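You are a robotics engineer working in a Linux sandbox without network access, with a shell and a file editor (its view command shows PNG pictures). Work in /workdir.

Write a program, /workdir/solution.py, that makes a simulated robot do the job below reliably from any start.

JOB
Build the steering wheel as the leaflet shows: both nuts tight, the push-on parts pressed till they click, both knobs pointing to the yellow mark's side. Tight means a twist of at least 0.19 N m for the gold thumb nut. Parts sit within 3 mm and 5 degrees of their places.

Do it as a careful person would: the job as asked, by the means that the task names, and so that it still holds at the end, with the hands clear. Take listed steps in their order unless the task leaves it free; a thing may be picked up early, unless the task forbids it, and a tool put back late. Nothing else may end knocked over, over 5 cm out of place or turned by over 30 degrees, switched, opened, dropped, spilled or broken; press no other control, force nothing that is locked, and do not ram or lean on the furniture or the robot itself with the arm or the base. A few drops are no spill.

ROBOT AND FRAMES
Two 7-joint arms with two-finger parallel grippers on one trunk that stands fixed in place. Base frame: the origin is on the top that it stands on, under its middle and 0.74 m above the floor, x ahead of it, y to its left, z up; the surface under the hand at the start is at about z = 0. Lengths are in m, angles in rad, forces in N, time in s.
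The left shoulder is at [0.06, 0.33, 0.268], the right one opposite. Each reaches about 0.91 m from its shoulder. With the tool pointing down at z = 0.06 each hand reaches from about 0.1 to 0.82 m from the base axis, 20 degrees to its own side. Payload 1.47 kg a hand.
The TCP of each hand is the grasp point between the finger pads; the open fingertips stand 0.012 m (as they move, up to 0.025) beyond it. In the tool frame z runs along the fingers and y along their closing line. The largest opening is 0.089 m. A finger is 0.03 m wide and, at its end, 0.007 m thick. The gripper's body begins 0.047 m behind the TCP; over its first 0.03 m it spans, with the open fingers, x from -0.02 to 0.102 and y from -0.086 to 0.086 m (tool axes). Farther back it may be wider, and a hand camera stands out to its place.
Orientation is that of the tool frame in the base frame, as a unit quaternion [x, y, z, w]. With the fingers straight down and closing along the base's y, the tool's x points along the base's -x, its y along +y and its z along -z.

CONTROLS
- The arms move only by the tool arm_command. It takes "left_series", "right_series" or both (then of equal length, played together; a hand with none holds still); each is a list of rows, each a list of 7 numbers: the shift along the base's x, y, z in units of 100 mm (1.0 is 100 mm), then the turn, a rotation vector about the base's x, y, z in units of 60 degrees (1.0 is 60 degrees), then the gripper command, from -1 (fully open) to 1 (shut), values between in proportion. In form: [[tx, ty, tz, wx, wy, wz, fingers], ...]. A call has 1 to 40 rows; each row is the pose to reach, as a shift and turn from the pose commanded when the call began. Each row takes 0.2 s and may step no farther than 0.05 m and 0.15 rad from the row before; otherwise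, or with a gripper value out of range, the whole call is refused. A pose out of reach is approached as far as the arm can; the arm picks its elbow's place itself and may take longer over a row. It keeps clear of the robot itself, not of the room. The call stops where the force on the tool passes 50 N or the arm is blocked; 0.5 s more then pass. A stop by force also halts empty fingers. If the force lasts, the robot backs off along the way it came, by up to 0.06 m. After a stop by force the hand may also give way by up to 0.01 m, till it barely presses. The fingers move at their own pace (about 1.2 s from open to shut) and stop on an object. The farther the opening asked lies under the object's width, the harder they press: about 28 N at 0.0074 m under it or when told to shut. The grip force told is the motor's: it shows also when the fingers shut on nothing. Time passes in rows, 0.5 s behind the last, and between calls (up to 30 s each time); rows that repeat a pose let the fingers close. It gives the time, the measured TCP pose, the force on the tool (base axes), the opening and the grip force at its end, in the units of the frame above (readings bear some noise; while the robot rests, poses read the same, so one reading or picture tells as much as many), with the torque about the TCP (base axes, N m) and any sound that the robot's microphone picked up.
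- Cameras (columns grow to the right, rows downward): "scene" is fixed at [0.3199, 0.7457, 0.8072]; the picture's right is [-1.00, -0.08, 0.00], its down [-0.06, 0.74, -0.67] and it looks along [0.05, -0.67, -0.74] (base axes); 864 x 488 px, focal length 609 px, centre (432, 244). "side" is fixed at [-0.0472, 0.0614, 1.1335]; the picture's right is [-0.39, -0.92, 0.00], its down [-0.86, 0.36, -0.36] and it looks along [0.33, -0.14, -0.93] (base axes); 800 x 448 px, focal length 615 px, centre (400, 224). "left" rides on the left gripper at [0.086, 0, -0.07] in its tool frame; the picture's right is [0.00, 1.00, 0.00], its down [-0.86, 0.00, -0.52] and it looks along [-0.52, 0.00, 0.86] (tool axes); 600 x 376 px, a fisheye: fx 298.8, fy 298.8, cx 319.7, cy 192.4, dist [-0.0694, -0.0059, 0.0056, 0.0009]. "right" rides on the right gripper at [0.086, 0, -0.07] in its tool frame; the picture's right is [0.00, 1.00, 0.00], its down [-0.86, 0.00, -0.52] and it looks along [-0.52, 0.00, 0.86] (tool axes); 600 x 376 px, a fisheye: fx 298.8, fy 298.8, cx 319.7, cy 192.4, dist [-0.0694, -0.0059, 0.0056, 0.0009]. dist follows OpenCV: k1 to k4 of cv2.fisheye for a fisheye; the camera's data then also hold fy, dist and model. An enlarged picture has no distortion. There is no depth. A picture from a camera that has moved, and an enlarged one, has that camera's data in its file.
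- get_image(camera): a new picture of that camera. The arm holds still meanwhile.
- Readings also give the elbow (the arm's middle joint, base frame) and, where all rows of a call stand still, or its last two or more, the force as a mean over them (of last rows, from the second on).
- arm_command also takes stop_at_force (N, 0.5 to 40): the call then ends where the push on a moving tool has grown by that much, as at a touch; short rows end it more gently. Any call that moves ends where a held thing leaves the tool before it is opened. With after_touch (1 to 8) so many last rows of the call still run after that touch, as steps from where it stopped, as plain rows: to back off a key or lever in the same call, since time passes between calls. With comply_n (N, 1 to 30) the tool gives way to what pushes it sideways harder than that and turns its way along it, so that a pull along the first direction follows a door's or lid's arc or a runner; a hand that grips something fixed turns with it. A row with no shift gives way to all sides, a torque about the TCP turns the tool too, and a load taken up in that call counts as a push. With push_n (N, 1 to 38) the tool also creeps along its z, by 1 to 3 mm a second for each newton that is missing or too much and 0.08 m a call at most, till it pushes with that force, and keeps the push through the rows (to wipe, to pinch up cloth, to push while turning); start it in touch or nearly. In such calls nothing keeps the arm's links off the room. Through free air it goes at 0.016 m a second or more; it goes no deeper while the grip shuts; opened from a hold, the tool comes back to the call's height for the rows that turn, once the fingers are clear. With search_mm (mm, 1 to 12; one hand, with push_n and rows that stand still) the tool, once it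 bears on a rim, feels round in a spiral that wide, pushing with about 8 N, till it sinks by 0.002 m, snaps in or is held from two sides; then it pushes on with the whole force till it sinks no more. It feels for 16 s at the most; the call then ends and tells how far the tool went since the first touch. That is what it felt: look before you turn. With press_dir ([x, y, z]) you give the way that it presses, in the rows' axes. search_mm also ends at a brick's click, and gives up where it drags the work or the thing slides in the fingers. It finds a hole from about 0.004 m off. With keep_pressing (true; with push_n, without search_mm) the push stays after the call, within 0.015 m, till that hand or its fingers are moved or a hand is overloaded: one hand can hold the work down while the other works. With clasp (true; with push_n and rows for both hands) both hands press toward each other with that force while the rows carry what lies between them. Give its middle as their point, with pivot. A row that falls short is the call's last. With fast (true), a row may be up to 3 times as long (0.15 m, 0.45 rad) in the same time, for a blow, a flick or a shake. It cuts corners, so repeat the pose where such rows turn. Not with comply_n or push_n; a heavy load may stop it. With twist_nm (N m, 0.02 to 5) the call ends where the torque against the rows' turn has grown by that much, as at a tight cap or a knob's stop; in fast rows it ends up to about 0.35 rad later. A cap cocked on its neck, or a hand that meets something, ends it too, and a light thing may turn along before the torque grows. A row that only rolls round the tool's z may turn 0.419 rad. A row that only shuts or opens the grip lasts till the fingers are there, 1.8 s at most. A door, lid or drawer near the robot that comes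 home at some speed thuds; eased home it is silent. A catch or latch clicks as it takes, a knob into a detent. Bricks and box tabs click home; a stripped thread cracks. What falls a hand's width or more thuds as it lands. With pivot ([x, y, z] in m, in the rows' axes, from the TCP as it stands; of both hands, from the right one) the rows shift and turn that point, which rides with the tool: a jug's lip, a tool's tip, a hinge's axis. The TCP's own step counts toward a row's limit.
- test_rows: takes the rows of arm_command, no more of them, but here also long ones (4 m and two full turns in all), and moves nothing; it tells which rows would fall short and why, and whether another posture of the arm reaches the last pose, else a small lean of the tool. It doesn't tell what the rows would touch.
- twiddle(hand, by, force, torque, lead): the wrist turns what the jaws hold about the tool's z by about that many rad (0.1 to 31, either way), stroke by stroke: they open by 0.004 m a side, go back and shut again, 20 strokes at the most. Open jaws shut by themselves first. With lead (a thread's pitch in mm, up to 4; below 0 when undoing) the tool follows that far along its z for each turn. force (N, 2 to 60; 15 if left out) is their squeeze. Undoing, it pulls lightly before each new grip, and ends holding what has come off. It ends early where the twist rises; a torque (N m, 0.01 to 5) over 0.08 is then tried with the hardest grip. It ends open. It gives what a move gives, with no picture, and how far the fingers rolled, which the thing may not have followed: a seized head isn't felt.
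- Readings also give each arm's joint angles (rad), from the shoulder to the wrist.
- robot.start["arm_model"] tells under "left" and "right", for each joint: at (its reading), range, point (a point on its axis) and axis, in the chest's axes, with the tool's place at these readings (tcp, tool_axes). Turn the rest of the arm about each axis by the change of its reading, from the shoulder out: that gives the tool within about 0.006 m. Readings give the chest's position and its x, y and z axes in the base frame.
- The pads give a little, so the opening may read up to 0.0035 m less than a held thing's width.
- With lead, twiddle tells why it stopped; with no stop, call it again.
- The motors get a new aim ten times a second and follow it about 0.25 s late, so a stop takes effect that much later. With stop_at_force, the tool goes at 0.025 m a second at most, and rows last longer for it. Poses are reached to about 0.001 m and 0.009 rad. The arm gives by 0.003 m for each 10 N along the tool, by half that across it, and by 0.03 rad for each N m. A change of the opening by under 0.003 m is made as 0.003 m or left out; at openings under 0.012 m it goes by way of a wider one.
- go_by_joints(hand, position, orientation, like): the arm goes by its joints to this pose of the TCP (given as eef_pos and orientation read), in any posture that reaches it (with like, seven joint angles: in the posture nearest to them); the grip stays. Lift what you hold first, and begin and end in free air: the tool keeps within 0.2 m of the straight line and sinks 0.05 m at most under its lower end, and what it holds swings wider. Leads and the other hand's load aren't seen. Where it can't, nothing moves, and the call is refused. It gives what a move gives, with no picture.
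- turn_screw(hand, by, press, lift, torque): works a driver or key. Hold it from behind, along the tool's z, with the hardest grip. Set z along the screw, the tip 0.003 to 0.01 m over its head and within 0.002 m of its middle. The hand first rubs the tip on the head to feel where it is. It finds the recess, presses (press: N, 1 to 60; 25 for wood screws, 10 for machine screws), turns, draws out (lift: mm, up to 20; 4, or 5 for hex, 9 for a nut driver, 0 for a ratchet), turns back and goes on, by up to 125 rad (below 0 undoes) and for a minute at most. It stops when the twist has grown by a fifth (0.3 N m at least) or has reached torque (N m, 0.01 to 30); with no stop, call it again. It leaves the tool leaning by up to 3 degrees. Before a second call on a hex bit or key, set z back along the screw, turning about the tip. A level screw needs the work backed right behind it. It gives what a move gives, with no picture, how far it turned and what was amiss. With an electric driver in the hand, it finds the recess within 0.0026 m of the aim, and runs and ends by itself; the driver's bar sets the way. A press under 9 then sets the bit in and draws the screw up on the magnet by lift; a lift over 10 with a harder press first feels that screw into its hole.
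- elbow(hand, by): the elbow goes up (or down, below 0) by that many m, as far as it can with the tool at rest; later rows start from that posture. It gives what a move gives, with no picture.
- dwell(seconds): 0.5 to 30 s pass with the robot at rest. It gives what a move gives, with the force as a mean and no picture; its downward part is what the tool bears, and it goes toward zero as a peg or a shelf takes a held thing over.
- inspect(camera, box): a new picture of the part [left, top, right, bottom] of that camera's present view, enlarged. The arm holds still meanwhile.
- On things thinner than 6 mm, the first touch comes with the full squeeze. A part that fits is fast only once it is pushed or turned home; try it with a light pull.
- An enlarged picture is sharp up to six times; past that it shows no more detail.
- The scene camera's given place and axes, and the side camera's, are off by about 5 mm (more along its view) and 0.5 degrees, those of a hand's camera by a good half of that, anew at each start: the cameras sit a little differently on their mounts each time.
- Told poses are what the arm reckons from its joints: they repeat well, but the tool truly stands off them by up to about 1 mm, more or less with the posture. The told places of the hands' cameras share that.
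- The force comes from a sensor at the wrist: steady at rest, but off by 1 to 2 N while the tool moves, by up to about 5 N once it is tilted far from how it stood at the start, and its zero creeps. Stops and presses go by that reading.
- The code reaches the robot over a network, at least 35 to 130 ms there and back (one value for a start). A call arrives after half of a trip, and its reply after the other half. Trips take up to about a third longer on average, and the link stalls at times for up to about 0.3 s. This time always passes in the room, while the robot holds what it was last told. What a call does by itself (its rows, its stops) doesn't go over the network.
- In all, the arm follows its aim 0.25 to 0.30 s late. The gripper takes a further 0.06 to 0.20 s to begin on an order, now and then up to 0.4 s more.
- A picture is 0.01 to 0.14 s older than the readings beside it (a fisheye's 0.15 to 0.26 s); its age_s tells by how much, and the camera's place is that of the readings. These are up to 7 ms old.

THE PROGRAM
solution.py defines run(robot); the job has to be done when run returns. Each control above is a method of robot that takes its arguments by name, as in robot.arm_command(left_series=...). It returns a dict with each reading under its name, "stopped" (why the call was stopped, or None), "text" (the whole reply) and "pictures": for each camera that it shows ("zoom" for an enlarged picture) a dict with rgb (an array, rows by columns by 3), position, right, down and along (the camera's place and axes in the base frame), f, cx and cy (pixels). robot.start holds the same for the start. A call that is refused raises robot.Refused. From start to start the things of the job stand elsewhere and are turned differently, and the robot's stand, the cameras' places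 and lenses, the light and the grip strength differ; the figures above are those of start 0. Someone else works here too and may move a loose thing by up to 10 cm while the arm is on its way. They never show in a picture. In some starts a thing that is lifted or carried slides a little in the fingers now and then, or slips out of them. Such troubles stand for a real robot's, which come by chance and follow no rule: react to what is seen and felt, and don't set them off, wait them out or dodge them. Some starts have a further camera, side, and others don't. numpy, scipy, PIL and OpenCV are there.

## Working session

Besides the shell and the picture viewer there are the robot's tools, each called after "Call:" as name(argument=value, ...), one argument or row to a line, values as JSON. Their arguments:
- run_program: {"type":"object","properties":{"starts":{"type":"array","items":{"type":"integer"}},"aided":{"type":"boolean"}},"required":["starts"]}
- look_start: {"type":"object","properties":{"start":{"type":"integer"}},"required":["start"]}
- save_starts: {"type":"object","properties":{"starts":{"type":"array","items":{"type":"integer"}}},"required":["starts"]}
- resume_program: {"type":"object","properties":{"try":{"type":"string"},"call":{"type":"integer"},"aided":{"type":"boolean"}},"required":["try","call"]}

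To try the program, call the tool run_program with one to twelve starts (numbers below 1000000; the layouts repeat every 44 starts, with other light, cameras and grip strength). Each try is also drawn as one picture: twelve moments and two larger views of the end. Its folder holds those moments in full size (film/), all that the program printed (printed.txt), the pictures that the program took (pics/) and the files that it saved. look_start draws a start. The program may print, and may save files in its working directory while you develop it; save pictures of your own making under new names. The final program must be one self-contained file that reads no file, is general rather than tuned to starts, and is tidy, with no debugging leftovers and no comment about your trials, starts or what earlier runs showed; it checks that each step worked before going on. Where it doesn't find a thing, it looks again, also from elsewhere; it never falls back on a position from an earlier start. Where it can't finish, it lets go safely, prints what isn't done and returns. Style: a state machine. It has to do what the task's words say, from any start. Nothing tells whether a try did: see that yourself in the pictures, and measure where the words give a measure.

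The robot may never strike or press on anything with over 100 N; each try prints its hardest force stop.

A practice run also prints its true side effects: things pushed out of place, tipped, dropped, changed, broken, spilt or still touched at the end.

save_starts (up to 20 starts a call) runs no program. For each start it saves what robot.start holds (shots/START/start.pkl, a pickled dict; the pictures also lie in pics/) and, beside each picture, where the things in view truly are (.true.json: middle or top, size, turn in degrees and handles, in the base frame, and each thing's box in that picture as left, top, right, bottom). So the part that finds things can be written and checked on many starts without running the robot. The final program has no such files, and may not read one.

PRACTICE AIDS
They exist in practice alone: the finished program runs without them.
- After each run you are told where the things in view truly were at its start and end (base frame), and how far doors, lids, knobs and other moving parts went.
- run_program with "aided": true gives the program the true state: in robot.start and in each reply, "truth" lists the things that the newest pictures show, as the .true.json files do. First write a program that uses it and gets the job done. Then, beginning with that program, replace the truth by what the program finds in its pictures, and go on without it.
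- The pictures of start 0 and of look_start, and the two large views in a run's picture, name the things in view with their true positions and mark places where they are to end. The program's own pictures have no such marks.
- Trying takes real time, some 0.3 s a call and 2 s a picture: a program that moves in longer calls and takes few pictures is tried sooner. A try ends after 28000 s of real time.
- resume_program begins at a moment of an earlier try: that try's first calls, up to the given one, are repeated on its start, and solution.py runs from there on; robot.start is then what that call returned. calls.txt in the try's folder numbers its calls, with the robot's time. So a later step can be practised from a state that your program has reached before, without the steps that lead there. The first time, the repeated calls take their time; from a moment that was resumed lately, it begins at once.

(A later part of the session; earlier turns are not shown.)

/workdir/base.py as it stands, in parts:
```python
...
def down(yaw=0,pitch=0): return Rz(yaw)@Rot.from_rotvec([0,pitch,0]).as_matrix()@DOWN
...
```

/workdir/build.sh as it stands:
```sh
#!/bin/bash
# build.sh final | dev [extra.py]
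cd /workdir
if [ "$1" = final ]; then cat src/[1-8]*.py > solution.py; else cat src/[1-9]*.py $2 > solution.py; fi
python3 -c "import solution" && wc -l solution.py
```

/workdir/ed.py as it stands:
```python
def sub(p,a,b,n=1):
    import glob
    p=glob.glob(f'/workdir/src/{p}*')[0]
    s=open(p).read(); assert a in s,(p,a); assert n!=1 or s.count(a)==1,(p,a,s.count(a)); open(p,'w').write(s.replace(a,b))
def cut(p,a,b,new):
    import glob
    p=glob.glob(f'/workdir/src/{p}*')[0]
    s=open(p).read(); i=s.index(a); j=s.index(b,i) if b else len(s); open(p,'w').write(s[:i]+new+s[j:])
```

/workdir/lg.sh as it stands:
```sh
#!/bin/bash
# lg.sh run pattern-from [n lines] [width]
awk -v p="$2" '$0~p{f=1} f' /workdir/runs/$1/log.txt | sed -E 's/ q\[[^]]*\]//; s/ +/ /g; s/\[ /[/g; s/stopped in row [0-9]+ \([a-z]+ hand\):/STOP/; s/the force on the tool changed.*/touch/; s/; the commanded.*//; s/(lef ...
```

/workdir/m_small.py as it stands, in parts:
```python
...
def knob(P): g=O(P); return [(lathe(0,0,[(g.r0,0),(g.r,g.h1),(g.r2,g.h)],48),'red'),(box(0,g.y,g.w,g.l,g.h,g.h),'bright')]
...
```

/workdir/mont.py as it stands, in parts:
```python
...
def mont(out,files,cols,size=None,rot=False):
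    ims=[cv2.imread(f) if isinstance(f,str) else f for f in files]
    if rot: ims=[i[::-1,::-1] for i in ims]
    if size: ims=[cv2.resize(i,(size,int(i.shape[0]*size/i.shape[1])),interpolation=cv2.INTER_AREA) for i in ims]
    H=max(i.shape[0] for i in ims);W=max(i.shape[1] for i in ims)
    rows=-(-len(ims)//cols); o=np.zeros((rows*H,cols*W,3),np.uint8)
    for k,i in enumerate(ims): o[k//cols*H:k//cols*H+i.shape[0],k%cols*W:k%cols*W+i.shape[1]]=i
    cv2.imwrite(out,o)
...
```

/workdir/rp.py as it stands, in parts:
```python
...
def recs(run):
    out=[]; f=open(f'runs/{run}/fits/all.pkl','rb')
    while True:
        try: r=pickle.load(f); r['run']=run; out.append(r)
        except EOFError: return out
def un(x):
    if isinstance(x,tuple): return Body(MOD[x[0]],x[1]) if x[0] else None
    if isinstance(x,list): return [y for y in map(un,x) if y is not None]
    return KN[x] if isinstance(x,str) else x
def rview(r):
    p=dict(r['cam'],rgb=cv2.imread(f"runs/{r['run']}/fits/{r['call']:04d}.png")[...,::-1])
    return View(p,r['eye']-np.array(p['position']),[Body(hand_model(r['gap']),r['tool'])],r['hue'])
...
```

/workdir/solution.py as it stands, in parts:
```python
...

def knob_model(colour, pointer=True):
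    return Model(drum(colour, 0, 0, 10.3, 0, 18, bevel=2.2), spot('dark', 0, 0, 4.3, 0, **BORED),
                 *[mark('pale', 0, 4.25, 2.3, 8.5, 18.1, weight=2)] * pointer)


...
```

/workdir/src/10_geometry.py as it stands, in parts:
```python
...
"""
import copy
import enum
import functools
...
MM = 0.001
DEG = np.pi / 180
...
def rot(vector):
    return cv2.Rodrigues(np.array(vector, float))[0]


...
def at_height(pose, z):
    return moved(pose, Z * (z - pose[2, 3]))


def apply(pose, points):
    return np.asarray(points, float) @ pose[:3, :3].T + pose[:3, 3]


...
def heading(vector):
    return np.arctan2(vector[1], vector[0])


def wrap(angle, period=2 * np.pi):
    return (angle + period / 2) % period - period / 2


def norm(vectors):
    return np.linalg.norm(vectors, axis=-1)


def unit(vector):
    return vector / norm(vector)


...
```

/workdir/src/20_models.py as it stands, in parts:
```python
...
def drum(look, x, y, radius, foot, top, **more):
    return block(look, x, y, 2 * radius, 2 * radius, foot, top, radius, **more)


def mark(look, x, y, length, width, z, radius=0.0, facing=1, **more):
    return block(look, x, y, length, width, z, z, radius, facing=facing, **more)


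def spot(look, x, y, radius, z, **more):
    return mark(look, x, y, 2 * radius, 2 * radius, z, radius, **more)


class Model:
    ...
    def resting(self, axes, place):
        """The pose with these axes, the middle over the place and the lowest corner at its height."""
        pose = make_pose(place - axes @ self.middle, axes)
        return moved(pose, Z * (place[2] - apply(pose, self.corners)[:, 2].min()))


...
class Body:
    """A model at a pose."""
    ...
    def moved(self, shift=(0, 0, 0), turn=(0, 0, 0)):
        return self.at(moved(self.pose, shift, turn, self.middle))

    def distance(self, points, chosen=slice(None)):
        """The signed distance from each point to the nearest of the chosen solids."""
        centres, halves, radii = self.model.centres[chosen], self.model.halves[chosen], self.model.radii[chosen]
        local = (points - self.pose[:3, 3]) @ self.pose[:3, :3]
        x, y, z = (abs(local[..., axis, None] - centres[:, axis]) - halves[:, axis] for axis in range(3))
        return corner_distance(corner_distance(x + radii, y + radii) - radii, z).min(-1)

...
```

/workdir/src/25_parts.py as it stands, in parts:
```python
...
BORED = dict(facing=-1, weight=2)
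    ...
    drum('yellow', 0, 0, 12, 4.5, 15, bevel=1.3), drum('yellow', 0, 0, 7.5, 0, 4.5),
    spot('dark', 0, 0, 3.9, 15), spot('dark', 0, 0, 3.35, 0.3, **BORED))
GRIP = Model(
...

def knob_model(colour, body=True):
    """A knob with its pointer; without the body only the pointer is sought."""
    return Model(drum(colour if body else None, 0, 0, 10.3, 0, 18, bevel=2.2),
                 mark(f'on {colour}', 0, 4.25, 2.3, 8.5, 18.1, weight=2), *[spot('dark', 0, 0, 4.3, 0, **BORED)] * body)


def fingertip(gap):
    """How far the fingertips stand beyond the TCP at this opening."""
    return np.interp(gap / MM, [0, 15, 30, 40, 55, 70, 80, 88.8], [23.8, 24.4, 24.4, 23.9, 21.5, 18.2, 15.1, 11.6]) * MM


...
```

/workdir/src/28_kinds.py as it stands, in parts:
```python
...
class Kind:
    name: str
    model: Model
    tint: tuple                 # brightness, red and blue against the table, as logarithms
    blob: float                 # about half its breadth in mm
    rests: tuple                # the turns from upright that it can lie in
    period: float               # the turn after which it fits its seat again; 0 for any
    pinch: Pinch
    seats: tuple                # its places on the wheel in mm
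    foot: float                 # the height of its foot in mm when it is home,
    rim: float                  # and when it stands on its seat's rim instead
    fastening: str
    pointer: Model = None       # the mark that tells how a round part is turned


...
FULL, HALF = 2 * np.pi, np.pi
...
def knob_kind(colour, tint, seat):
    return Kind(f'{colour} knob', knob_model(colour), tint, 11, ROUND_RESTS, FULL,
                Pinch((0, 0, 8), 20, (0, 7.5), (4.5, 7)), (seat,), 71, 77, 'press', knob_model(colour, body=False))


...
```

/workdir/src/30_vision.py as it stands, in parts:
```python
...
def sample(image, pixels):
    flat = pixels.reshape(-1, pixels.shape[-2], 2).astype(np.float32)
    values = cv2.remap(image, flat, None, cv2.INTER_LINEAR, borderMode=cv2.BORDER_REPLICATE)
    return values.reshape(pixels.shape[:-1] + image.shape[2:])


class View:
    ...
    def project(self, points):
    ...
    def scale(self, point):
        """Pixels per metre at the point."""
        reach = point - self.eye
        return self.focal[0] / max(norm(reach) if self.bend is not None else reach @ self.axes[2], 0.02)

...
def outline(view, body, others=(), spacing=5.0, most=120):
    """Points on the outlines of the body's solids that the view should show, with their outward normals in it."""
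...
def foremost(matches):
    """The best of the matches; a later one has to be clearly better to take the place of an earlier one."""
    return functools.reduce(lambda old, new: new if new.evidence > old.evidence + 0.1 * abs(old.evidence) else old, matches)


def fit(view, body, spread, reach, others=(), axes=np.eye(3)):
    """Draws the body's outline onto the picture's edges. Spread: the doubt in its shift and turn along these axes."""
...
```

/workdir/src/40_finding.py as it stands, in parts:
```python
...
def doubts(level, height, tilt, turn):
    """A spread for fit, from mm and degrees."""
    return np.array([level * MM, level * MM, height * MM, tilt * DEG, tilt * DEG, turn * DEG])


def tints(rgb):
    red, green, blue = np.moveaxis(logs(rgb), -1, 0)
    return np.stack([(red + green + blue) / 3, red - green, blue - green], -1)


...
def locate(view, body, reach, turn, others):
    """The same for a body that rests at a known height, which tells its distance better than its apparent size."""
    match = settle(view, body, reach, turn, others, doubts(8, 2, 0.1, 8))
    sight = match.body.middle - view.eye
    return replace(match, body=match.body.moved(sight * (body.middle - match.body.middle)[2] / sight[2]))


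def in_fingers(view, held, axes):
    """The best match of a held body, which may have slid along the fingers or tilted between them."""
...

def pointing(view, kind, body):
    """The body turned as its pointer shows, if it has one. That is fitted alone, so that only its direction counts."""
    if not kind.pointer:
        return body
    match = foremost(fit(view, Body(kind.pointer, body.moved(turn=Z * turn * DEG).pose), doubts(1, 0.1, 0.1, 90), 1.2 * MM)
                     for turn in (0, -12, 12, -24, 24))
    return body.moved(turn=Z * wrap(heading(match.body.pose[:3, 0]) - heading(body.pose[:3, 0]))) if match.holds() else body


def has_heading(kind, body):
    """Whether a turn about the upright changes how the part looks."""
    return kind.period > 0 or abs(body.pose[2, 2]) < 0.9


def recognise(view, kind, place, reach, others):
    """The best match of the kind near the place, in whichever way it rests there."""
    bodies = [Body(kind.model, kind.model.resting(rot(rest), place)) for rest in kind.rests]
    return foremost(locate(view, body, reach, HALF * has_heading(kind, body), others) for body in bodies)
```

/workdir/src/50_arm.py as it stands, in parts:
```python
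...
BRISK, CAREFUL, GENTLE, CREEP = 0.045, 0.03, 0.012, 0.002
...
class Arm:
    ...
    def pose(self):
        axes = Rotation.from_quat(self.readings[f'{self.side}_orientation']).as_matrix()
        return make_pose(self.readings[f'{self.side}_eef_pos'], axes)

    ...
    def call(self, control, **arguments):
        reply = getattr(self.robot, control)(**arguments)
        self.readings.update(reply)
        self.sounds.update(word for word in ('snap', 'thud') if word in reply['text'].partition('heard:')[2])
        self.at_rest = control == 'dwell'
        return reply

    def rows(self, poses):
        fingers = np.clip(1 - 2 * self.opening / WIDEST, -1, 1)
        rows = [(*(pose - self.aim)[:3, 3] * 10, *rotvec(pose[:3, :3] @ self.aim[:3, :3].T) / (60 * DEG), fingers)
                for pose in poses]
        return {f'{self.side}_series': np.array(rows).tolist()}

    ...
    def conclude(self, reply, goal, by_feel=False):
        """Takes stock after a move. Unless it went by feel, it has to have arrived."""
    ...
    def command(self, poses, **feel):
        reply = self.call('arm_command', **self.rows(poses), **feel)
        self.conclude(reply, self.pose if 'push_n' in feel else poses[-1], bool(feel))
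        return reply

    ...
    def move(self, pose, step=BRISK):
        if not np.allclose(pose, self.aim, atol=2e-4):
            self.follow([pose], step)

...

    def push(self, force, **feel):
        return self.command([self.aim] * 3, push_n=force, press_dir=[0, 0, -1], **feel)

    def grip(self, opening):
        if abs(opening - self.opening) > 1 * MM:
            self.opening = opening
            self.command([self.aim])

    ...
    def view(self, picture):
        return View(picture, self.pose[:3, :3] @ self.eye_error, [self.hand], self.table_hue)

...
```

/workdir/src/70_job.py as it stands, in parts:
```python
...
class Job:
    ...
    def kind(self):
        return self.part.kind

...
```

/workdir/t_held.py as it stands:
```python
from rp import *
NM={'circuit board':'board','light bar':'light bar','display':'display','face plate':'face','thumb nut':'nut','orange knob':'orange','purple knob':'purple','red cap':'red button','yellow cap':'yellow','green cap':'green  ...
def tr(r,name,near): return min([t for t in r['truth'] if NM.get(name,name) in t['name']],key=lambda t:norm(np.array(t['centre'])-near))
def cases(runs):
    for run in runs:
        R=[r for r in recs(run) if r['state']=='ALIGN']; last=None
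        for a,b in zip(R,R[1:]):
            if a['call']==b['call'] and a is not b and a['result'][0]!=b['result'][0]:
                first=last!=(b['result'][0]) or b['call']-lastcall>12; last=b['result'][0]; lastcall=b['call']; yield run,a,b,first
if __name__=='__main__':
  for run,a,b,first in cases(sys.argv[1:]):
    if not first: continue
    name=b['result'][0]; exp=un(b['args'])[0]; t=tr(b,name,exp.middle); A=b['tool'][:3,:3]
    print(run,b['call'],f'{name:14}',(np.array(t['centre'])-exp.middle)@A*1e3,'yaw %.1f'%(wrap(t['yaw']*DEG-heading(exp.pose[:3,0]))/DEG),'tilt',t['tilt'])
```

```bash
cd /workdir && cat t_held2.py ih.py; ./lg.sh 025_start10 "== ALIGN thumb" 30 330
```

```text
from t_held import *
for run,a,b,first in cases(sys.argv[1:]):
    if not first: continue
    name=b['result'][0]; exp=un(b['args'])[0]; A=b['tool'][:3,:3]; v=rview(b); t0=time.time(); m=in_fingers(v,exp,A); bd=pointing(v,KN[name],m.body); dt=time.time()-t0
    t=tr(b,name,exp.middle); c=un(a['result']); cn=a['result'][0]; cm=apply(c.pose,(0,.002,.044)) if cn=='wheel' else c.middle; tc=tr(a,cn,cm)
    e=(bd.middle-t['centre'])-(cm-tc['centre']); ey=wrap(heading(bd.pose[:3,0])-t['yaw']*DEG)-wrap(heading(c.pose[:3,0])-tc['yaw']*DEG)
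    print(run[4:],b['call'],f'{name:14} su{m.support:.2f} moved',(bd.middle-exp.middle)@A*1e3,'rel',(e@A*1e3).round(1),'yaw %.1f'%(wrap(ey)/DEG) if KN[name].period else '','tilt %.1f'%(bd.tilt/DEG),t['tilt'],'%.1fs'%dt)
from rp import *
out=[]
for a in sys.argv[1:]:
    run,calls=a.split(':'); R=recs(run)
    for c in map(int,calls.split(',')):
        r=[r for r in R if r['call']==c][-1]; b=un(r['result'])
        v=rview(r); im=draw(v,[b],[],2,text=None); c0=v.project(b.middle)*2; rr=int((b.model.span+.004)*v.scale(b.middle)*2)
        im=cv2.resize(cv2.getRectSubPix(im,(2*rr,2*rr),(float(c0[0]),float(c0[1]))),(450,450)); cv2.putText(im,f"{run} {c}",(4,16),0,0.5,(0,255,255),1,cv2.LINE_AA); out.append(im)
mont('v/a.png',out,4)
== ALIGN thumb nut (66, -40) t313 real 851
 settle #224 sh0.52 su0.81 ev356 face plate [377. -20.8 73.6] y-89.7 t0.3 ERR [-1. -0.8 -0.4] y0.3 T0
 settle #224 sh0.89 su0.88 ev86 thumb nut [336.1 -84.7 93.2] y-0.2 t3.4 ERR [-0.9 1.3 -1.8] y-178.2 T0
 225 t315 a1 r [338.6 -89.1 120. ] y90.6 l3.4 g23.0 F[0.1 0.1 0.3] 
 settle #227 sh0.47 su0.79 ev303 face plate [377. -21.1 73.6] y-89.7 t0.3 ERR [-1. -1.1 -0.4] y0.3 T0
 settle #227 sh0.90 su0.87 ev84 thumb nut [337.2 -87.4 93.6] y1.5 t1.0 ERR [-0.8 1.6 -2.4] y-176.5 T3
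 228 t317 a1 r [338.6 -88.4 120.7] y89.6 l4.4 g23.0 F[0.1 0.2 -0.2] 
== INSERT thumb nut (66, -40) t317 real 870
 229 t319 a11 r [338.4 -88.4 107.2] y89.6 l4.4 g23.0 F[0. 0.2 1.2] {'sf': 3} STOP touch
 230 t330 a3 r [338.6 -84.1 105.6] y89.9 l4.9 g22.4 F[-0.2 2.1 -0.1] {'push_n': 5, 'search_mm': 3} the right tool went since the first touch: [0.0002, 0.0042, -0.0015] STOP it sank and bears again, or is held from two sides
== FASTEN thumb nut (66, -40) t330 real 967
 231 t392 twid0 r [339.2 -85.8 103.2] y70.0 l4.8 g34.6 F[0. 0.4 0.1] fingers rolled: 16.057 strokes: 6
 232 t462 twid0 r [339.9 -85.3 100.8] y147.9 l2.5 g34.6 F[0.3 0.1 0. ] fingers rolled: 14.818 strokes: 7 stopped: the twist at the wrist rose to the torque asked for
 233 t463 a2 r [339.9 -84.5 146.2] y147.9 l2.4 g34.6 F[0.3 0.2 -0.4] 
== CHECK thumb nut (66, -40) t463 real 1535
 234 t464 a1 r [340.3 -85.6 145.9] y147.9 l2.4 g50.6 F[0.5 0.1 -0.2] 
 settle #236 sh0.33 su0.97 ev390 face plate [376.5 -20. 73.4] y-89.0 t0.1 ERR [-0.5 -1. -0.6] y-0.0 T0
 settle #236 sh1.00 su0.99 ev119 thumb nut [337.8 -87.3 75.5] y0.5 t2.1 ERR [-1.2 -0.3 -1.5] y-159.5 T0
== CHOOSE thumb nut (66, -40) t465 real 1542
== PLAN thumb nut (-66, -40) t465 real 1542
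 plan left cost 1.1 turn 1.0471975511965979 open 39 from [123.9 0. ] to [335.3 45.3 100.9] [91. -0.] 0.2s
== APPROACH thumb nut (-66, -40) t465 real 1542
 237 t468 go_b0 r [413.7 -383.7 320.1] y133.3 l1.1 g50.6 F[0.2 0. 0.1] 
 238 t470 go_b0 r [185.9 -546.3 479.9] y120.0 l-0.2 g50.6 F[0.1 0. 0. ] 
 239 t473 go_b0 l [481.5 454.8 336. ] y-177.9 l0.1 g54.4 F[-0.5 0.3 0.1] 
 240 t475 go_b0 l [536.4 86.3 122. ] y123.7 l-0.3 g54.4 F[-0.6 -0.2 0. ] 
 241 t477 a1 l [536.3 86.2 122.1] y123.7 l-0.3 g50.6 F[-0.5 0.4 0.1] 
 locate #243 sh1.00 su0.89 ev95 thumb nut [538.6 85.5 7.5] y4.4 t0.0 ERR [0.6 0.5 -0.5] y92.4 T0
 recognise #243 sh1.00 su0.89 ev95 thumb nut [538.6 85.5 7.5] y-0.6 t0.0 ERR [0.6 0.5 -0.5] y87.4 T0
 244 t479 a1 l [536.3 86.3 122.1] y123.7 l-0.1 g39.0 F[-0.5 0.4 0.1] 
```

```bash
cd /workdir && cat t_held.py rp.py && python3 - <<'E'
from ed import *
sub('25',"spot('dark', 0, 0, 3.9, 15)","spot('dark', 0, 0, 4, 14.5)")
E
./build.sh dev; cat > t_ptr.py <<'E'
from t_held import *
out=[]
for run,a,b,first in cases(sys.argv[1:]):
    name=b['result'][0]
    if not first or 'knob' not in name: continue
    exp=un(b['args'])[0]; A=b['tool'][:3,:3]; v=rview(b); m=in_fingers(v,exp,A); k=KN[name]
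    t=tr(b,name,exp.middle)
    res=[]
    for turn in (0,-12,12,-24,24):
        f=fit(v, Body(k.pointer, m.body.moved(turn=Z * turn * DEG).pose), doubts(1, 0.1, 0.1, 90), 1.2 * MM)
        res.append(f'{wrap(heading(f.body.pose[:3,0])-t["yaw"]*DEG)/DEG:.1f}/{f.support:.2f}/{f.evidence*1e3:.0f}')
    print(run,b['call'],name,res, 'scale',v.scale(exp.middle)/1e3, v.size)
    c0=v.project(apply(m.body.pose,(0,0,.018))); rr=int(.013*v.scale(exp.middle))
    im=cv2.resize(cv2.getRectSubPix(np.uint8(np.clip(v.rgb,0,255))[...,::-1].copy(),(2*rr,2*rr),(float(c0[0]),float(c0[1]))),(450,450),interpolation=cv2.INTER_CUBIC)
    bd=pointing(v,k,m.body)
    f=fit(v, Body(k.pointer, bd.pose), doubts(1, 0.1, 0.1, 90), 1.2 * MM)
    e=outline(v,f.body); im2=im.copy()
    for p in v.project(e.points): cv2.circle(im2,tuple(np.int32((p-c0+rr)*450/2/rr)),2,(0,255,0),-1)
    out+= [im,im2]
mont('v/a.png',out,4)
E
python3 t_ptr.py 025_start9 025_start10
```

```text
from rp import *
NM={'circuit board':'board','light bar':'light bar','display':'display','face plate':'face','thumb nut':'nut','orange knob':'orange','purple knob':'purple','red cap':'red button','yellow cap':'yellow','green cap':'green button','blue cap':'blue','hand grip':'grip'}
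def tr(r,name,near): return min([t for t in r['truth'] if NM.get(name,name) in t['name']],key=lambda t:norm(np.array(t['centre'])-near))
def cases(runs):
    for run in runs:
        R=[r for r in recs(run) if r['state']=='ALIGN']; last=None
        for a,b in zip(R,R[1:]):
            if a['call']==b['call'] and a is not b and a['result'][0]!=b['result'][0]:
                first=last!=(b['result'][0]) or b['call']-lastcall>12; last=b['result'][0]; lastcall=b['call']; yield run,a,b,first
if __name__=='__main__':
  for run,a,b,first in cases(sys.argv[1:]):
    if not first: continue
    name=b['result'][0]; exp=un(b['args'])[0]; t=tr(b,name,exp.middle); A=b['tool'][:3,:3]
    print(run,b['call'],f'{name:14}',(np.array(t['centre'])-exp.middle)@A*1e3,'yaw %.1f'%(wrap(t['yaw']*DEG-heading(exp.pose[:3,0]))/DEG),'tilt',t['tilt'])
from dev import *
import time
MOD={k.name:k.model for k in KINDS}; MOD.update(wheel=WHEEL,leaflet=LEAFLET,stand=STAND); KN={k.name:k for k in KINDS}
def recs(run):
    out=[]; f=open(f'runs/{run}/fits/all.pkl','rb')
    while True:
        try: r=pickle.load(f); r['run']=run; out.append(r)
        except EOFError: return out
def un(x):
    if isinstance(x,tuple): return Body(MOD[x[0]],x[1]) if x[0] else None
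    if isinstance(x,list): return [y for y in map(un,x) if y is not None]
    return KN[x] if isinstance(x,str) else x
def rview(r):
    p=dict(r['cam'],rgb=cv2.imread(f"runs/{r['run']}/fits/{r['call']:04d}.png")[...,::-1])
    return View(p,r['eye']-np.array(p['position']),[Body(hand_model(r['gap']),r['tool'])],r['hue'])
def redo(r): return getattr(S,r['fn'])(rview(r),*un(r['args']))
def others(r):
    a=un(r['args']); return next((x for x in a if isinstance(x,list)),[])
if __name__=='__main__':
    out=[]
    for a in sys.argv[1:]:
        run,calls=a.split(':'); R=recs(run)
        for c in map(int,calls.split(',')):
            rs=[r for r in R if r['call']==c and r['result'][0]]
            if not rs: out.append(cv2.resize(cv2.imread(glob.glob(f'runs/{run}/pics/{c:03d}_*.png')[0]),(600,600))); continue
            v=rview(rs[0]); out.append(cv2.resize(draw(v,[un(r['result']) for r in rs],others(rs[-1]),1,text=f"{run} {c} {rs[0]['state']}"),(600,600)))
    mont('v/a.png',out,min(3,len(out)))
1912 solution.py
025_start9 340 orange knob ['-1.0/0.94/37', '-1.8/0.94/38', '-1.1/0.94/38', '-1.9/0.94/38', '-1.0/0.94/38'] scale 4.480511807952594 [600 600]
025_start9 382 purple knob ['-0.3/1.00/43', '-0.3/1.00/43', '-0.3/1.00/43', '-0.3/1.00/43', '-0.3/1.00/43'] scale 4.490958231032563 [600 600]
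025_start10 292 orange knob ['-2.6/0.97/41', '-0.6/0.99/43', '-2.6/0.97/41', '-2.6/0.97/41', '-2.5/0.97/40'] scale 4.571561238148687 [600 600]
025_start10 325 purple knob ['-3.9/0.89/34', '-4.0/0.89/34', '4.4/0.88/33', '-4.0/0.89/34', '4.5/0.87/32'] scale 4.4218461085533445 [600 600]
```

View /workdir/v/a.png

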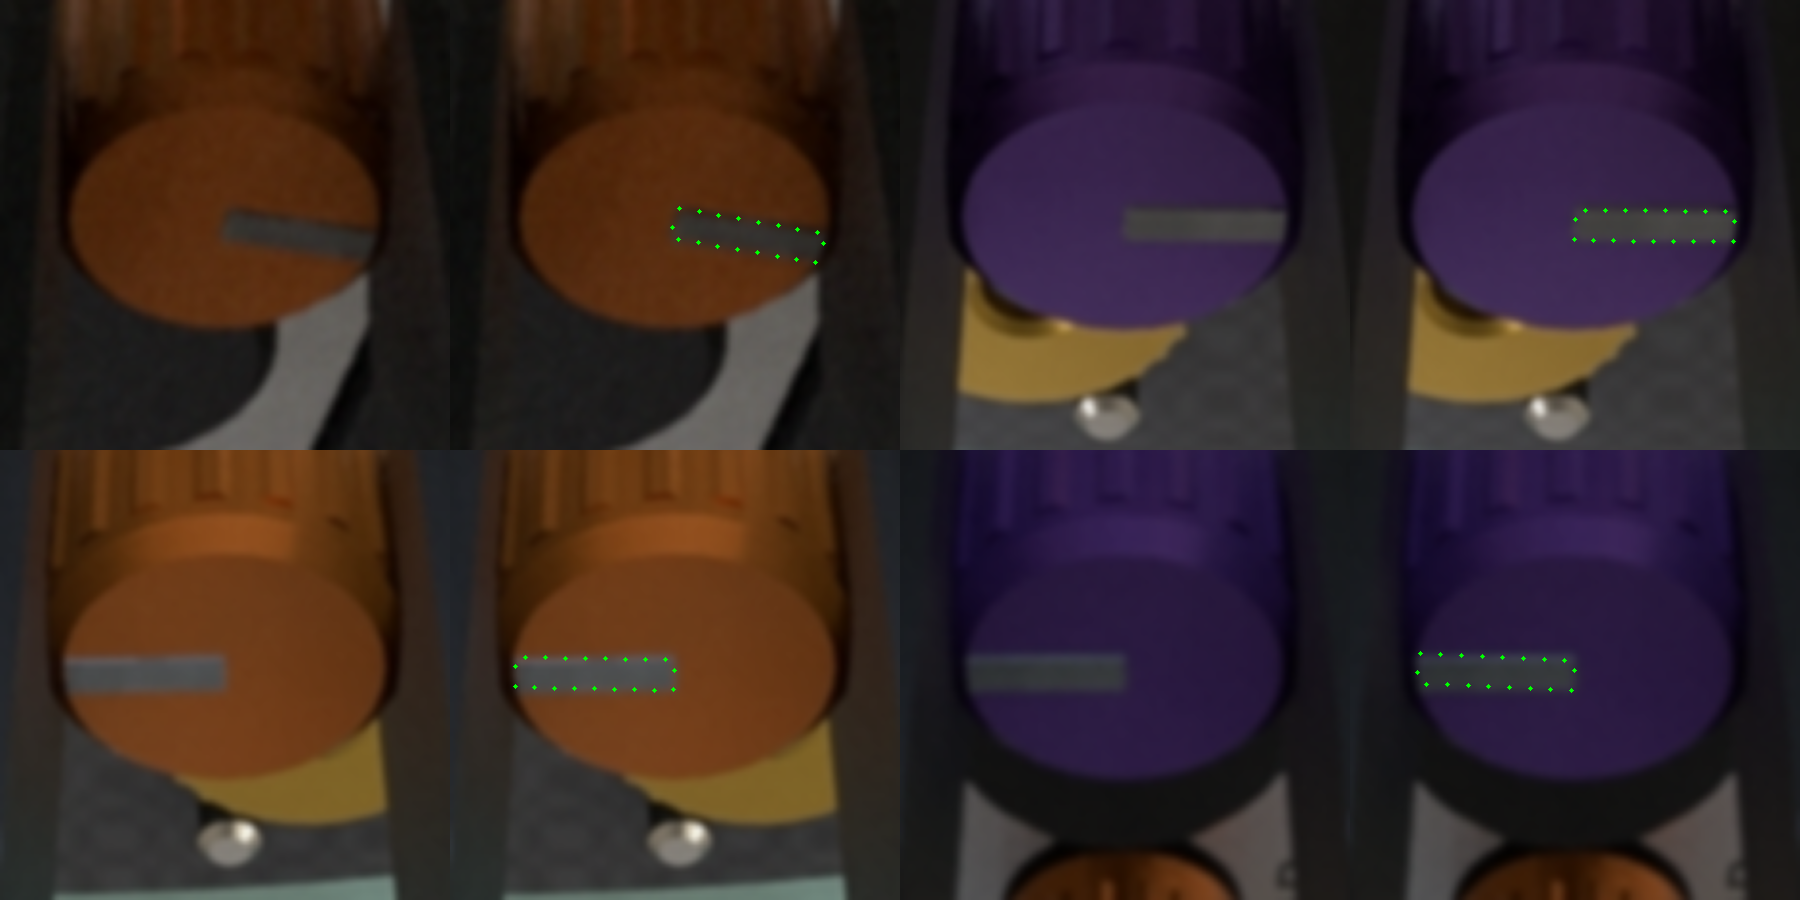

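```bash
cd /workdir && python3 - <<'E'
from ed import *
cut('40','def pointing(','def has_heading','''def pointing(view, knob):
    """The knob turned as the long axis of the stripe on its top shows; as it is, if no stripe is seen."""
    grid = np.mgrid[-7:7.1:0.2, -7:7.1:0.2].reshape(2, -1).T * MM
    grid = grid[norm(grid) < 7 * MM]
    points = apply(knob.pose, np.c_[grid, np.full(len(grid), knob.model.high[2])])
    hues = tints(sample(view.rgb, view.project(points)[None])[0])[:, 1:]
    difference = norm(hues - np.median(hues, 0))
    stripe = np.clip(difference / np.percentile(difference, 96) * 3 - 1, 0, 1)
    spreads, axes = np.linalg.eigh(np.cov(grid.T, aweights=stripe))
    if spreads[1] < 4 * spreads[0]:
        return knob
    return knob.moved(turn=knob.pose[:3, 2] * (heading(axes[:, 1] * np.sign(stripe @ grid @ axes[:, 1])) - np.pi / 2))


''')
cut('25','def knob_model(','def fingertip','''def knob_model(colour):
    return Model(drum(colour, 0, 0, 10.3, 0, 18, bevel=2.2), mark(f'on {colour}', 0, 4.25, 2.4, 8.5, 18.1, weight=2),
                 spot('dark', 0, 0, 4.3, 0, **BORED))


''')
sub('28',"    pointer: Model = None       # the mark that tells how a round part is turned\n","    pointer: bool = False       # whether it is round, and only a stripe tells how it is turned\n")
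sub('28',"knob_model(colour, body=False))","pointer=True)")
E
./build.sh dev; cat > t_ptr.py <<'E'
from t_held import *
for run in sys.argv[1:]:
    for r in recs(run):
        name=r['result'][0]
        if not name or 'knob' not in name or r['state'] not in ('ALIGN','CHECK','APPROACH') or r['fn']=='recognise': continue
        b=un(r['result']); v=rview(r)
        if b.tilt>0.5: continue
        if r['state']=='ALIGN': b=in_fingers(v,un(r['args'])[0],r['tool'][:3,:3]).body
        t=tr(r,name,b.middle); p=pointing(v,b)
        print(run,r['call'],r['state'],name,'%.1f -> %.1f'%tuple(wrap(heading(x.pose[:3,0])-t['yaw']*DEG)/DEG for x in (b,p)), p is b)
E
python3 t_ptr.py 025_start9 025_start10
```

```text
1916 solution.py
025_start9 325 APPROACH orange knob 0.6 -> -0.2 False
025_start9 329 APPROACH orange knob 0.6 -> -0.5 False
025_start9 340 ALIGN orange knob 0.3 -> -0.4 False
025_start9 343 ALIGN orange knob -1.9 -> 0.5 False
025_start9 353 CHECK orange knob 0.0 -> 0.5 False
025_start9 358 APPROACH purple knob 0.2 -> -0.8 False
025_start9 362 APPROACH purple knob -11.8 -> -11.8 True
025_start9 369 APPROACH purple knob 0.5 -> -0.4 False
025_start9 373 APPROACH purple knob 0.4 -> -0.5 False
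025_start9 382 ALIGN purple knob 0.8 -> -0.3 False
025_start9 397 CHECK purple knob 0.1 -> 0.0 False
025_start10 279 APPROACH orange knob -0.3 -> 1.0 False
025_start10 283 APPROACH orange knob -1.0 -> 0.6 False
025_start10 292 ALIGN orange knob -2.0 -> 1.2 False
025_start10 307 CHECK orange knob 1.0 -> 0.3 False
025_start10 312 APPROACH purple knob -0.3 -> 0.3 False
025_start10 316 APPROACH purple knob -0.4 -> 0.2 False
025_start10 325 ALIGN purple knob -2.7 -> 0.4 False
025_start10 334 CHECK purple knob -1.1 -> 0.4 False
```

```bash
cd /workdir && cat ins.py; python3 ins.py 025_start9 025_start10 025_start13 025_start0 | cut -c1-260
```

```text
import sys,re
for run in sys.argv[1:]:
    L=open(f'runs/{run}/log.txt').read().split('\n'); st=None; print(run); cur=''
    for l in L:
        if l.startswith('=='):
            st=l.split()[1]
            if st=='ALIGN' or st=='CHOOSE':
                if cur: print(cur)
                cur='  '+' '.join(l.split()[2:4])[:9] if st=='ALIGN' else ''
                E=[]
            continue
        if st=='ALIGN' and 'settle' in l:
            m=re.search(r'#(\d+) sh(\S+) su(\S+).* t([\d.]+) ERR \[(.*)\] y(\S+) T(\S+)',l)
            if m:
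                e=[float(x) for x in m[5].split()]; E.append((e,float(m[6]),m[3],m[4],m[7]))
                if len(E)%2==0:
                    a,b=E[-2:]; cur+=f" | #{m[1]} su{a[2]},{b[2]} d({b[0][0]-a[0][0]:.1f},{b[0][1]-a[0][1]:.1f}) z({a[0][2]:.1f},{b[0][2]:.1f}) y{(b[1]-a[1]+90)%180-90:.1f} t{b[3]}/{b[4]}"
            else: cur+=' | noERR'
        if st=='INSERT' and 'search_mm' in l:
            m=re.search(r'touch: \[(.*?)\] stopped[^:]*: (.{12})',l); cur+=' SEARCH '+(str([round(float(x)*1e3,1) for x in m[1].split(',')])+m[2] if m else l[-90:])
        if st=='FASTEN' and 'push_n' in l: cur+=' '+re.search(r"push_n': (\d+)",l)[1]+('t' if ' g0.0' in l else '')+('!' if 'snap' in l else '')
    if cur: print(cur)
025_start9
  circuit b | #59 su0.81,0.79 d(1.3,-0.5) z(1.0,0.3) y0.0 t0.1/0
  light bar | #148 su0.46,0.56 d(-0.7,0.7) z(0.7,0.5) y-0.2 t0.9/0 16!
  display ( | #215 su0.87,0.72 d(-0.4,0.4) z(0.5,0.7) y0.0 t0.3/0 16 24 30 30t!
  face plat | #249 su0.91,0.91 d(1.3,0.0) z(0.7,0.7) y-0.3 t0.2/0 | #252 su0.98,0.91 d(0.9,-0.2) z(1.0,0.4) y0.1 t0.2/0
  thumb nut | #278 su0.60,0.81 d(0.4,0.0) z(0.0,-0.2) y-58.6 t3.2/0 SEARCH [-0.6, -0.3, -0.1]it sank and 
  thumb nut | #303 su0.99,0.84 d(0.9,1.9) z(0.3,-1.2) y-86.9 t3.4/0 | #306 su1.00,0.91 d(0.6,2.7) z(0.2,-1.9) y-86.2 t1.4/3 SEARCH : 5, 'search_mm': 3} the left tool went since the first touch: [-0.0011, -0.0008, -0.0014]
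  thumb nut | #312 su1.00,0.80 d(0.9,2.1) z(0.4,-1.2) y79.1 t4.5/1 SEARCH [0.1, 0.8, -0.1]it sank and 
  orange kn | #340 su0.78,0.56 d(-0.3,-0.1) z(0.4,2.4) y-12.8 t0.6/0 | #343 su0.81,0.66 d(0.2,0.2) z(-0.1,0.9) y-0.4 t0.4/1 SEARCH [0.2, -1.1, 0.1]it sank and  16 24!
  purple kn | #382 su0.96,0.92 d(0.0,-0.1) z(0.2,1.2) y2.3 t0.2/0 16 24 30 30t!
  red cap | #413 su0.98,0.82 d(0.1,-0.5) z(0.0,-0.1) y-87.3 t0.3/0 SEARCH [-0.1, 1.5, 0.2]it sank and  16 24 30 30t!
  yellow ca | #445 su0.99,0.82 d(-0.6,0.3) z(-0.3,0.2) y-11.8 t0.2/0 16!
  green cap | #471 su0.97,0.71 d(-0.2,0.0) z(-0.1,0.1) y44.3 t0.3/0 16 24 30 30t!
025_start10
  circuit b | #60 su0.79,0.75 d(0.9,0.6) z(-0.7,-1.1) y-0.1 t0.4/1
  light bar | #128 su0.50,0.58 d(-0.1,-0.6) z(-0.4,0.5) y0.3 t0.5/0 16!
  display ( | #176 su0.87,0.93 d(0.9,0.7) z(-0.3,0.2) y0.1 t0.4/0 16 24!
  face plat | #201 su0.86,0.86 d(2.1,0.3) z(0.9,0.1) y0.1 t0.2/0
  thumb nut | #224 su0.81,0.88 d(0.1,2.1) z(-0.4,-1.8) y1.5 t3.4/0 | #227 su0.79,0.87 d(0.2,2.7) z(-0.4,-2.4) y3.2 t1.0/3 SEARCH [0.2, 4.2, -1.5]it sank and 
  thumb nut | #256 su0.99,0.81 d(-0.5,1.7) z(-1.2,-2.4) y-86.1 t2.6/0 SEARCH n': 5, 'search_mm': 3} the left tool went since the first touch: [0.0017, 0.0008, -0.0005]
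  thumb nut | #262 su0.98,0.87 d(-0.7,0.9) z(-1.4,-3.5) y-87.9 t4.2/1 | #265 su0.95,0.85 d(-0.4,2.0) z(-1.2,-3.9) y-86.8 t1.3/4 SEARCH [-1.9, 2.7, -2.0]it sank and 
  orange kn | #292 su0.97,0.87 d(-0.4,0.1) z(-0.1,0.8) y-5.4 t0.2/0 16 24 30 30t!
  purple kn | #325 su0.94,0.83 d(0.1,0.3) z(-1.6,-0.1) y-5.5 t1.0/0 16 24!
  red cap | #373 su0.90,0.71 d(0.6,-0.6) z(-0.3,-0.2) y0.0 t0.0/0 16 24!
  yellow ca | #401 su0.97,0.21 d(-2.7,-4.7) z(-2.6,0.5) y-22.4 t0.2/0 SEARCH [-3.3, 1.2, -3.1]it sank and  16 24 30 30t!
  green cap | #454 su0.88,0.88 d(0.6,-0.1) z(-0.7,0.5) y79.7 t0.2/0 16 24 30
025_start13
  circuit b | #53 su0.78,0.82 d(0.8,0.5) z(-1.1,-0.9) y0.0 t0.2/0 | #56 su0.72,0.74 d(1.4,0.2) z(-0.7,-0.7) y0.0 t0.2/0
  light bar | #117 su0.62,0.59 d(-0.4,0.5) z(-1.1,-1.2) y0.0 t0.8/0 | #120 su0.60,0.60 d(0.4,1.0) z(-1.6,-1.1) y-0.1 t0.3/1 16!
  display ( | #168 su0.80,0.60 d(-1.6,-0.4) z(-3.0,-1.9) y0.8 t4.0/0 | #171 su0.74,0.62 d(-1.6,0.3) z(-3.0,-1.8) y1.5 t0.8/4 SEARCH [-2.9, 0.1, -8.8]it sank and  16 24 30!
025_start0
  circuit b | #58 su0.67,0.83 d(0.4,0.1) z(-0.3,-0.2) y0.2 t0.3/0
  light bar | #124 su0.62,0.64 d(-0.8,0.4) z(-2.3,-2.4) y-0.3 t0.9/0 | #127 su0.59,0.65 d(0.0,0.1) z(-2.5,-2.0) y0.1 t0.4/1 SEARCH ank and bears again, or is held from two sides; the commanded pose is now the measured one
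  display ( | #190 su0.95,0.94 d(-0.1,-0.1) z(-0.6,-0.8) y-0.1 t0.2/0 | #193 su0.68,0.94 d(0.6,-0.3) z(-0.7,-0.0) y0.0 t0.1/0 16 24 30
```

```bash
cd /workdir && cp -r src src_bak1 && python3 - <<'E'
from ed import *
sub('10',"import copy\n","import collections\nimport copy\n")
# ---- arm
cut('50',"    def push(self","    def grip(",'''    def push(self, force, slant=0.0, **feel):
        """Presses down. The arm yields outward under a load, which a slant toward its shoulder makes up for."""
        outward = unit((self.aim[:3, 3] - self.chain.shoulder) * (1, 1, 0))
        return self.command([self.aim] * 3, push_n=force, press_dir=(-Z - slant * outward).tolist(), **feel)

    def shove(self, height, count=1):
        """A step up or down from a touch or a press, which leaves the arm short of its aim."""
        reply = self.call('arm_command', **self.rows([moved(self.aim, Z * height)] * count))
        self.conclude(reply, self.pose, by_feel=True)

    def withdraw(self, height):
        top = moved(self.pose, Z * height)
        self.shove(0.03)
        self.move(at_height(self.aim, max(top[2, 3], self.aim[2, 3])), CAREFUL)

''')
# ---- finding
cut('40',"def has_heading",None,'''def has_heading(kind, body):
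    """Whether a turn about the upright changes how the part looks."""
    return kind.period > 0 or abs(body.pose[2, 2]) < 0.9


def rests(view, kind, place, reach, others):
    """The best matches of the kind near the place, one for each way it can rest there."""
    bodies = [Body(kind.model, kind.model.resting(rot(rest), place)) for rest in kind.rests]
    return [locate(view, body, reach, HALF * has_heading(kind, body), others) for body in bodies]


def landed(view, match, supports):
    """The match shifted along the line of sight, as far as its apparent size allows, to where it bears on something."""
    body, supports = match.body, [other for other in supports if other.distance(match.body.middle) < match.body.model.span + 0.03]
    sight, skin = body.middle - view.eye, apply(body.pose, body.model.skin)
    for shift in np.outer(np.linspace(-1, 1, 25) * 0.6 * MM / body.model.span, sight):
        if min([(skin + shift)[:, 2].min(), *[other.distance(skin + shift).min() for other in supports]]) < 0:
            break
    return replace(match, body=body.moved(shift))


def askew(view, matches, supports):
    """The best match, near those given, of a body that may lie tilted and at a height that isn't known."""
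    tilts = [np.zeros(3), *[rot(Z * bearing) @ X * 20 * DEG for bearing in np.arange(0, FULL, 60 * DEG)]]
    reach = 2 * MM + 0.12 * matches[0].body.model.span
    level = foremost(fit(view, match.body, doubts(6, 12, 0.1, 10), reach) for match in matches)
    tilted = max((fit(view, match.body.moved(turn=tilt), doubts(6, 12, 15, 10), reach) for match in matches for tilt in tilts),
                 key=lambda match: match.evidence)
    return landed(view, tilted if tilted.support > level.support + 0.12 else level, supports)


def recognise(view, kind, place, reach, others, believed=None):
    """The best match of the kind near the place. Where it isn't plainly flat on the table, it may lie on other things."""
    raised = place[2] > 3 * MM
    hiders = [] if raised else others
    matches = [locate(view, believed, reach, 12 * DEG * has_heading(kind, believed), hiders)] if believed else []
    matches += rests(view, kind, place, reach, hiders)
    flat = foremost(matches)
    if flat.support > 0.75 and not raised:
        return flat
    other = askew(view, matches, others)
    return other if raised or other.support > flat.support + 0.2 else flat


''')
E
sed -n 1,5p src/50_arm.py
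```

```text
# ---------------------------------------------------------------- the arms

WIDEST = 0.0888
ROW_TURN = 0.14
BRISK, CAREFUL, GENTLE, CREEP = 0.045, 0.03, 0.012, 0.002
```

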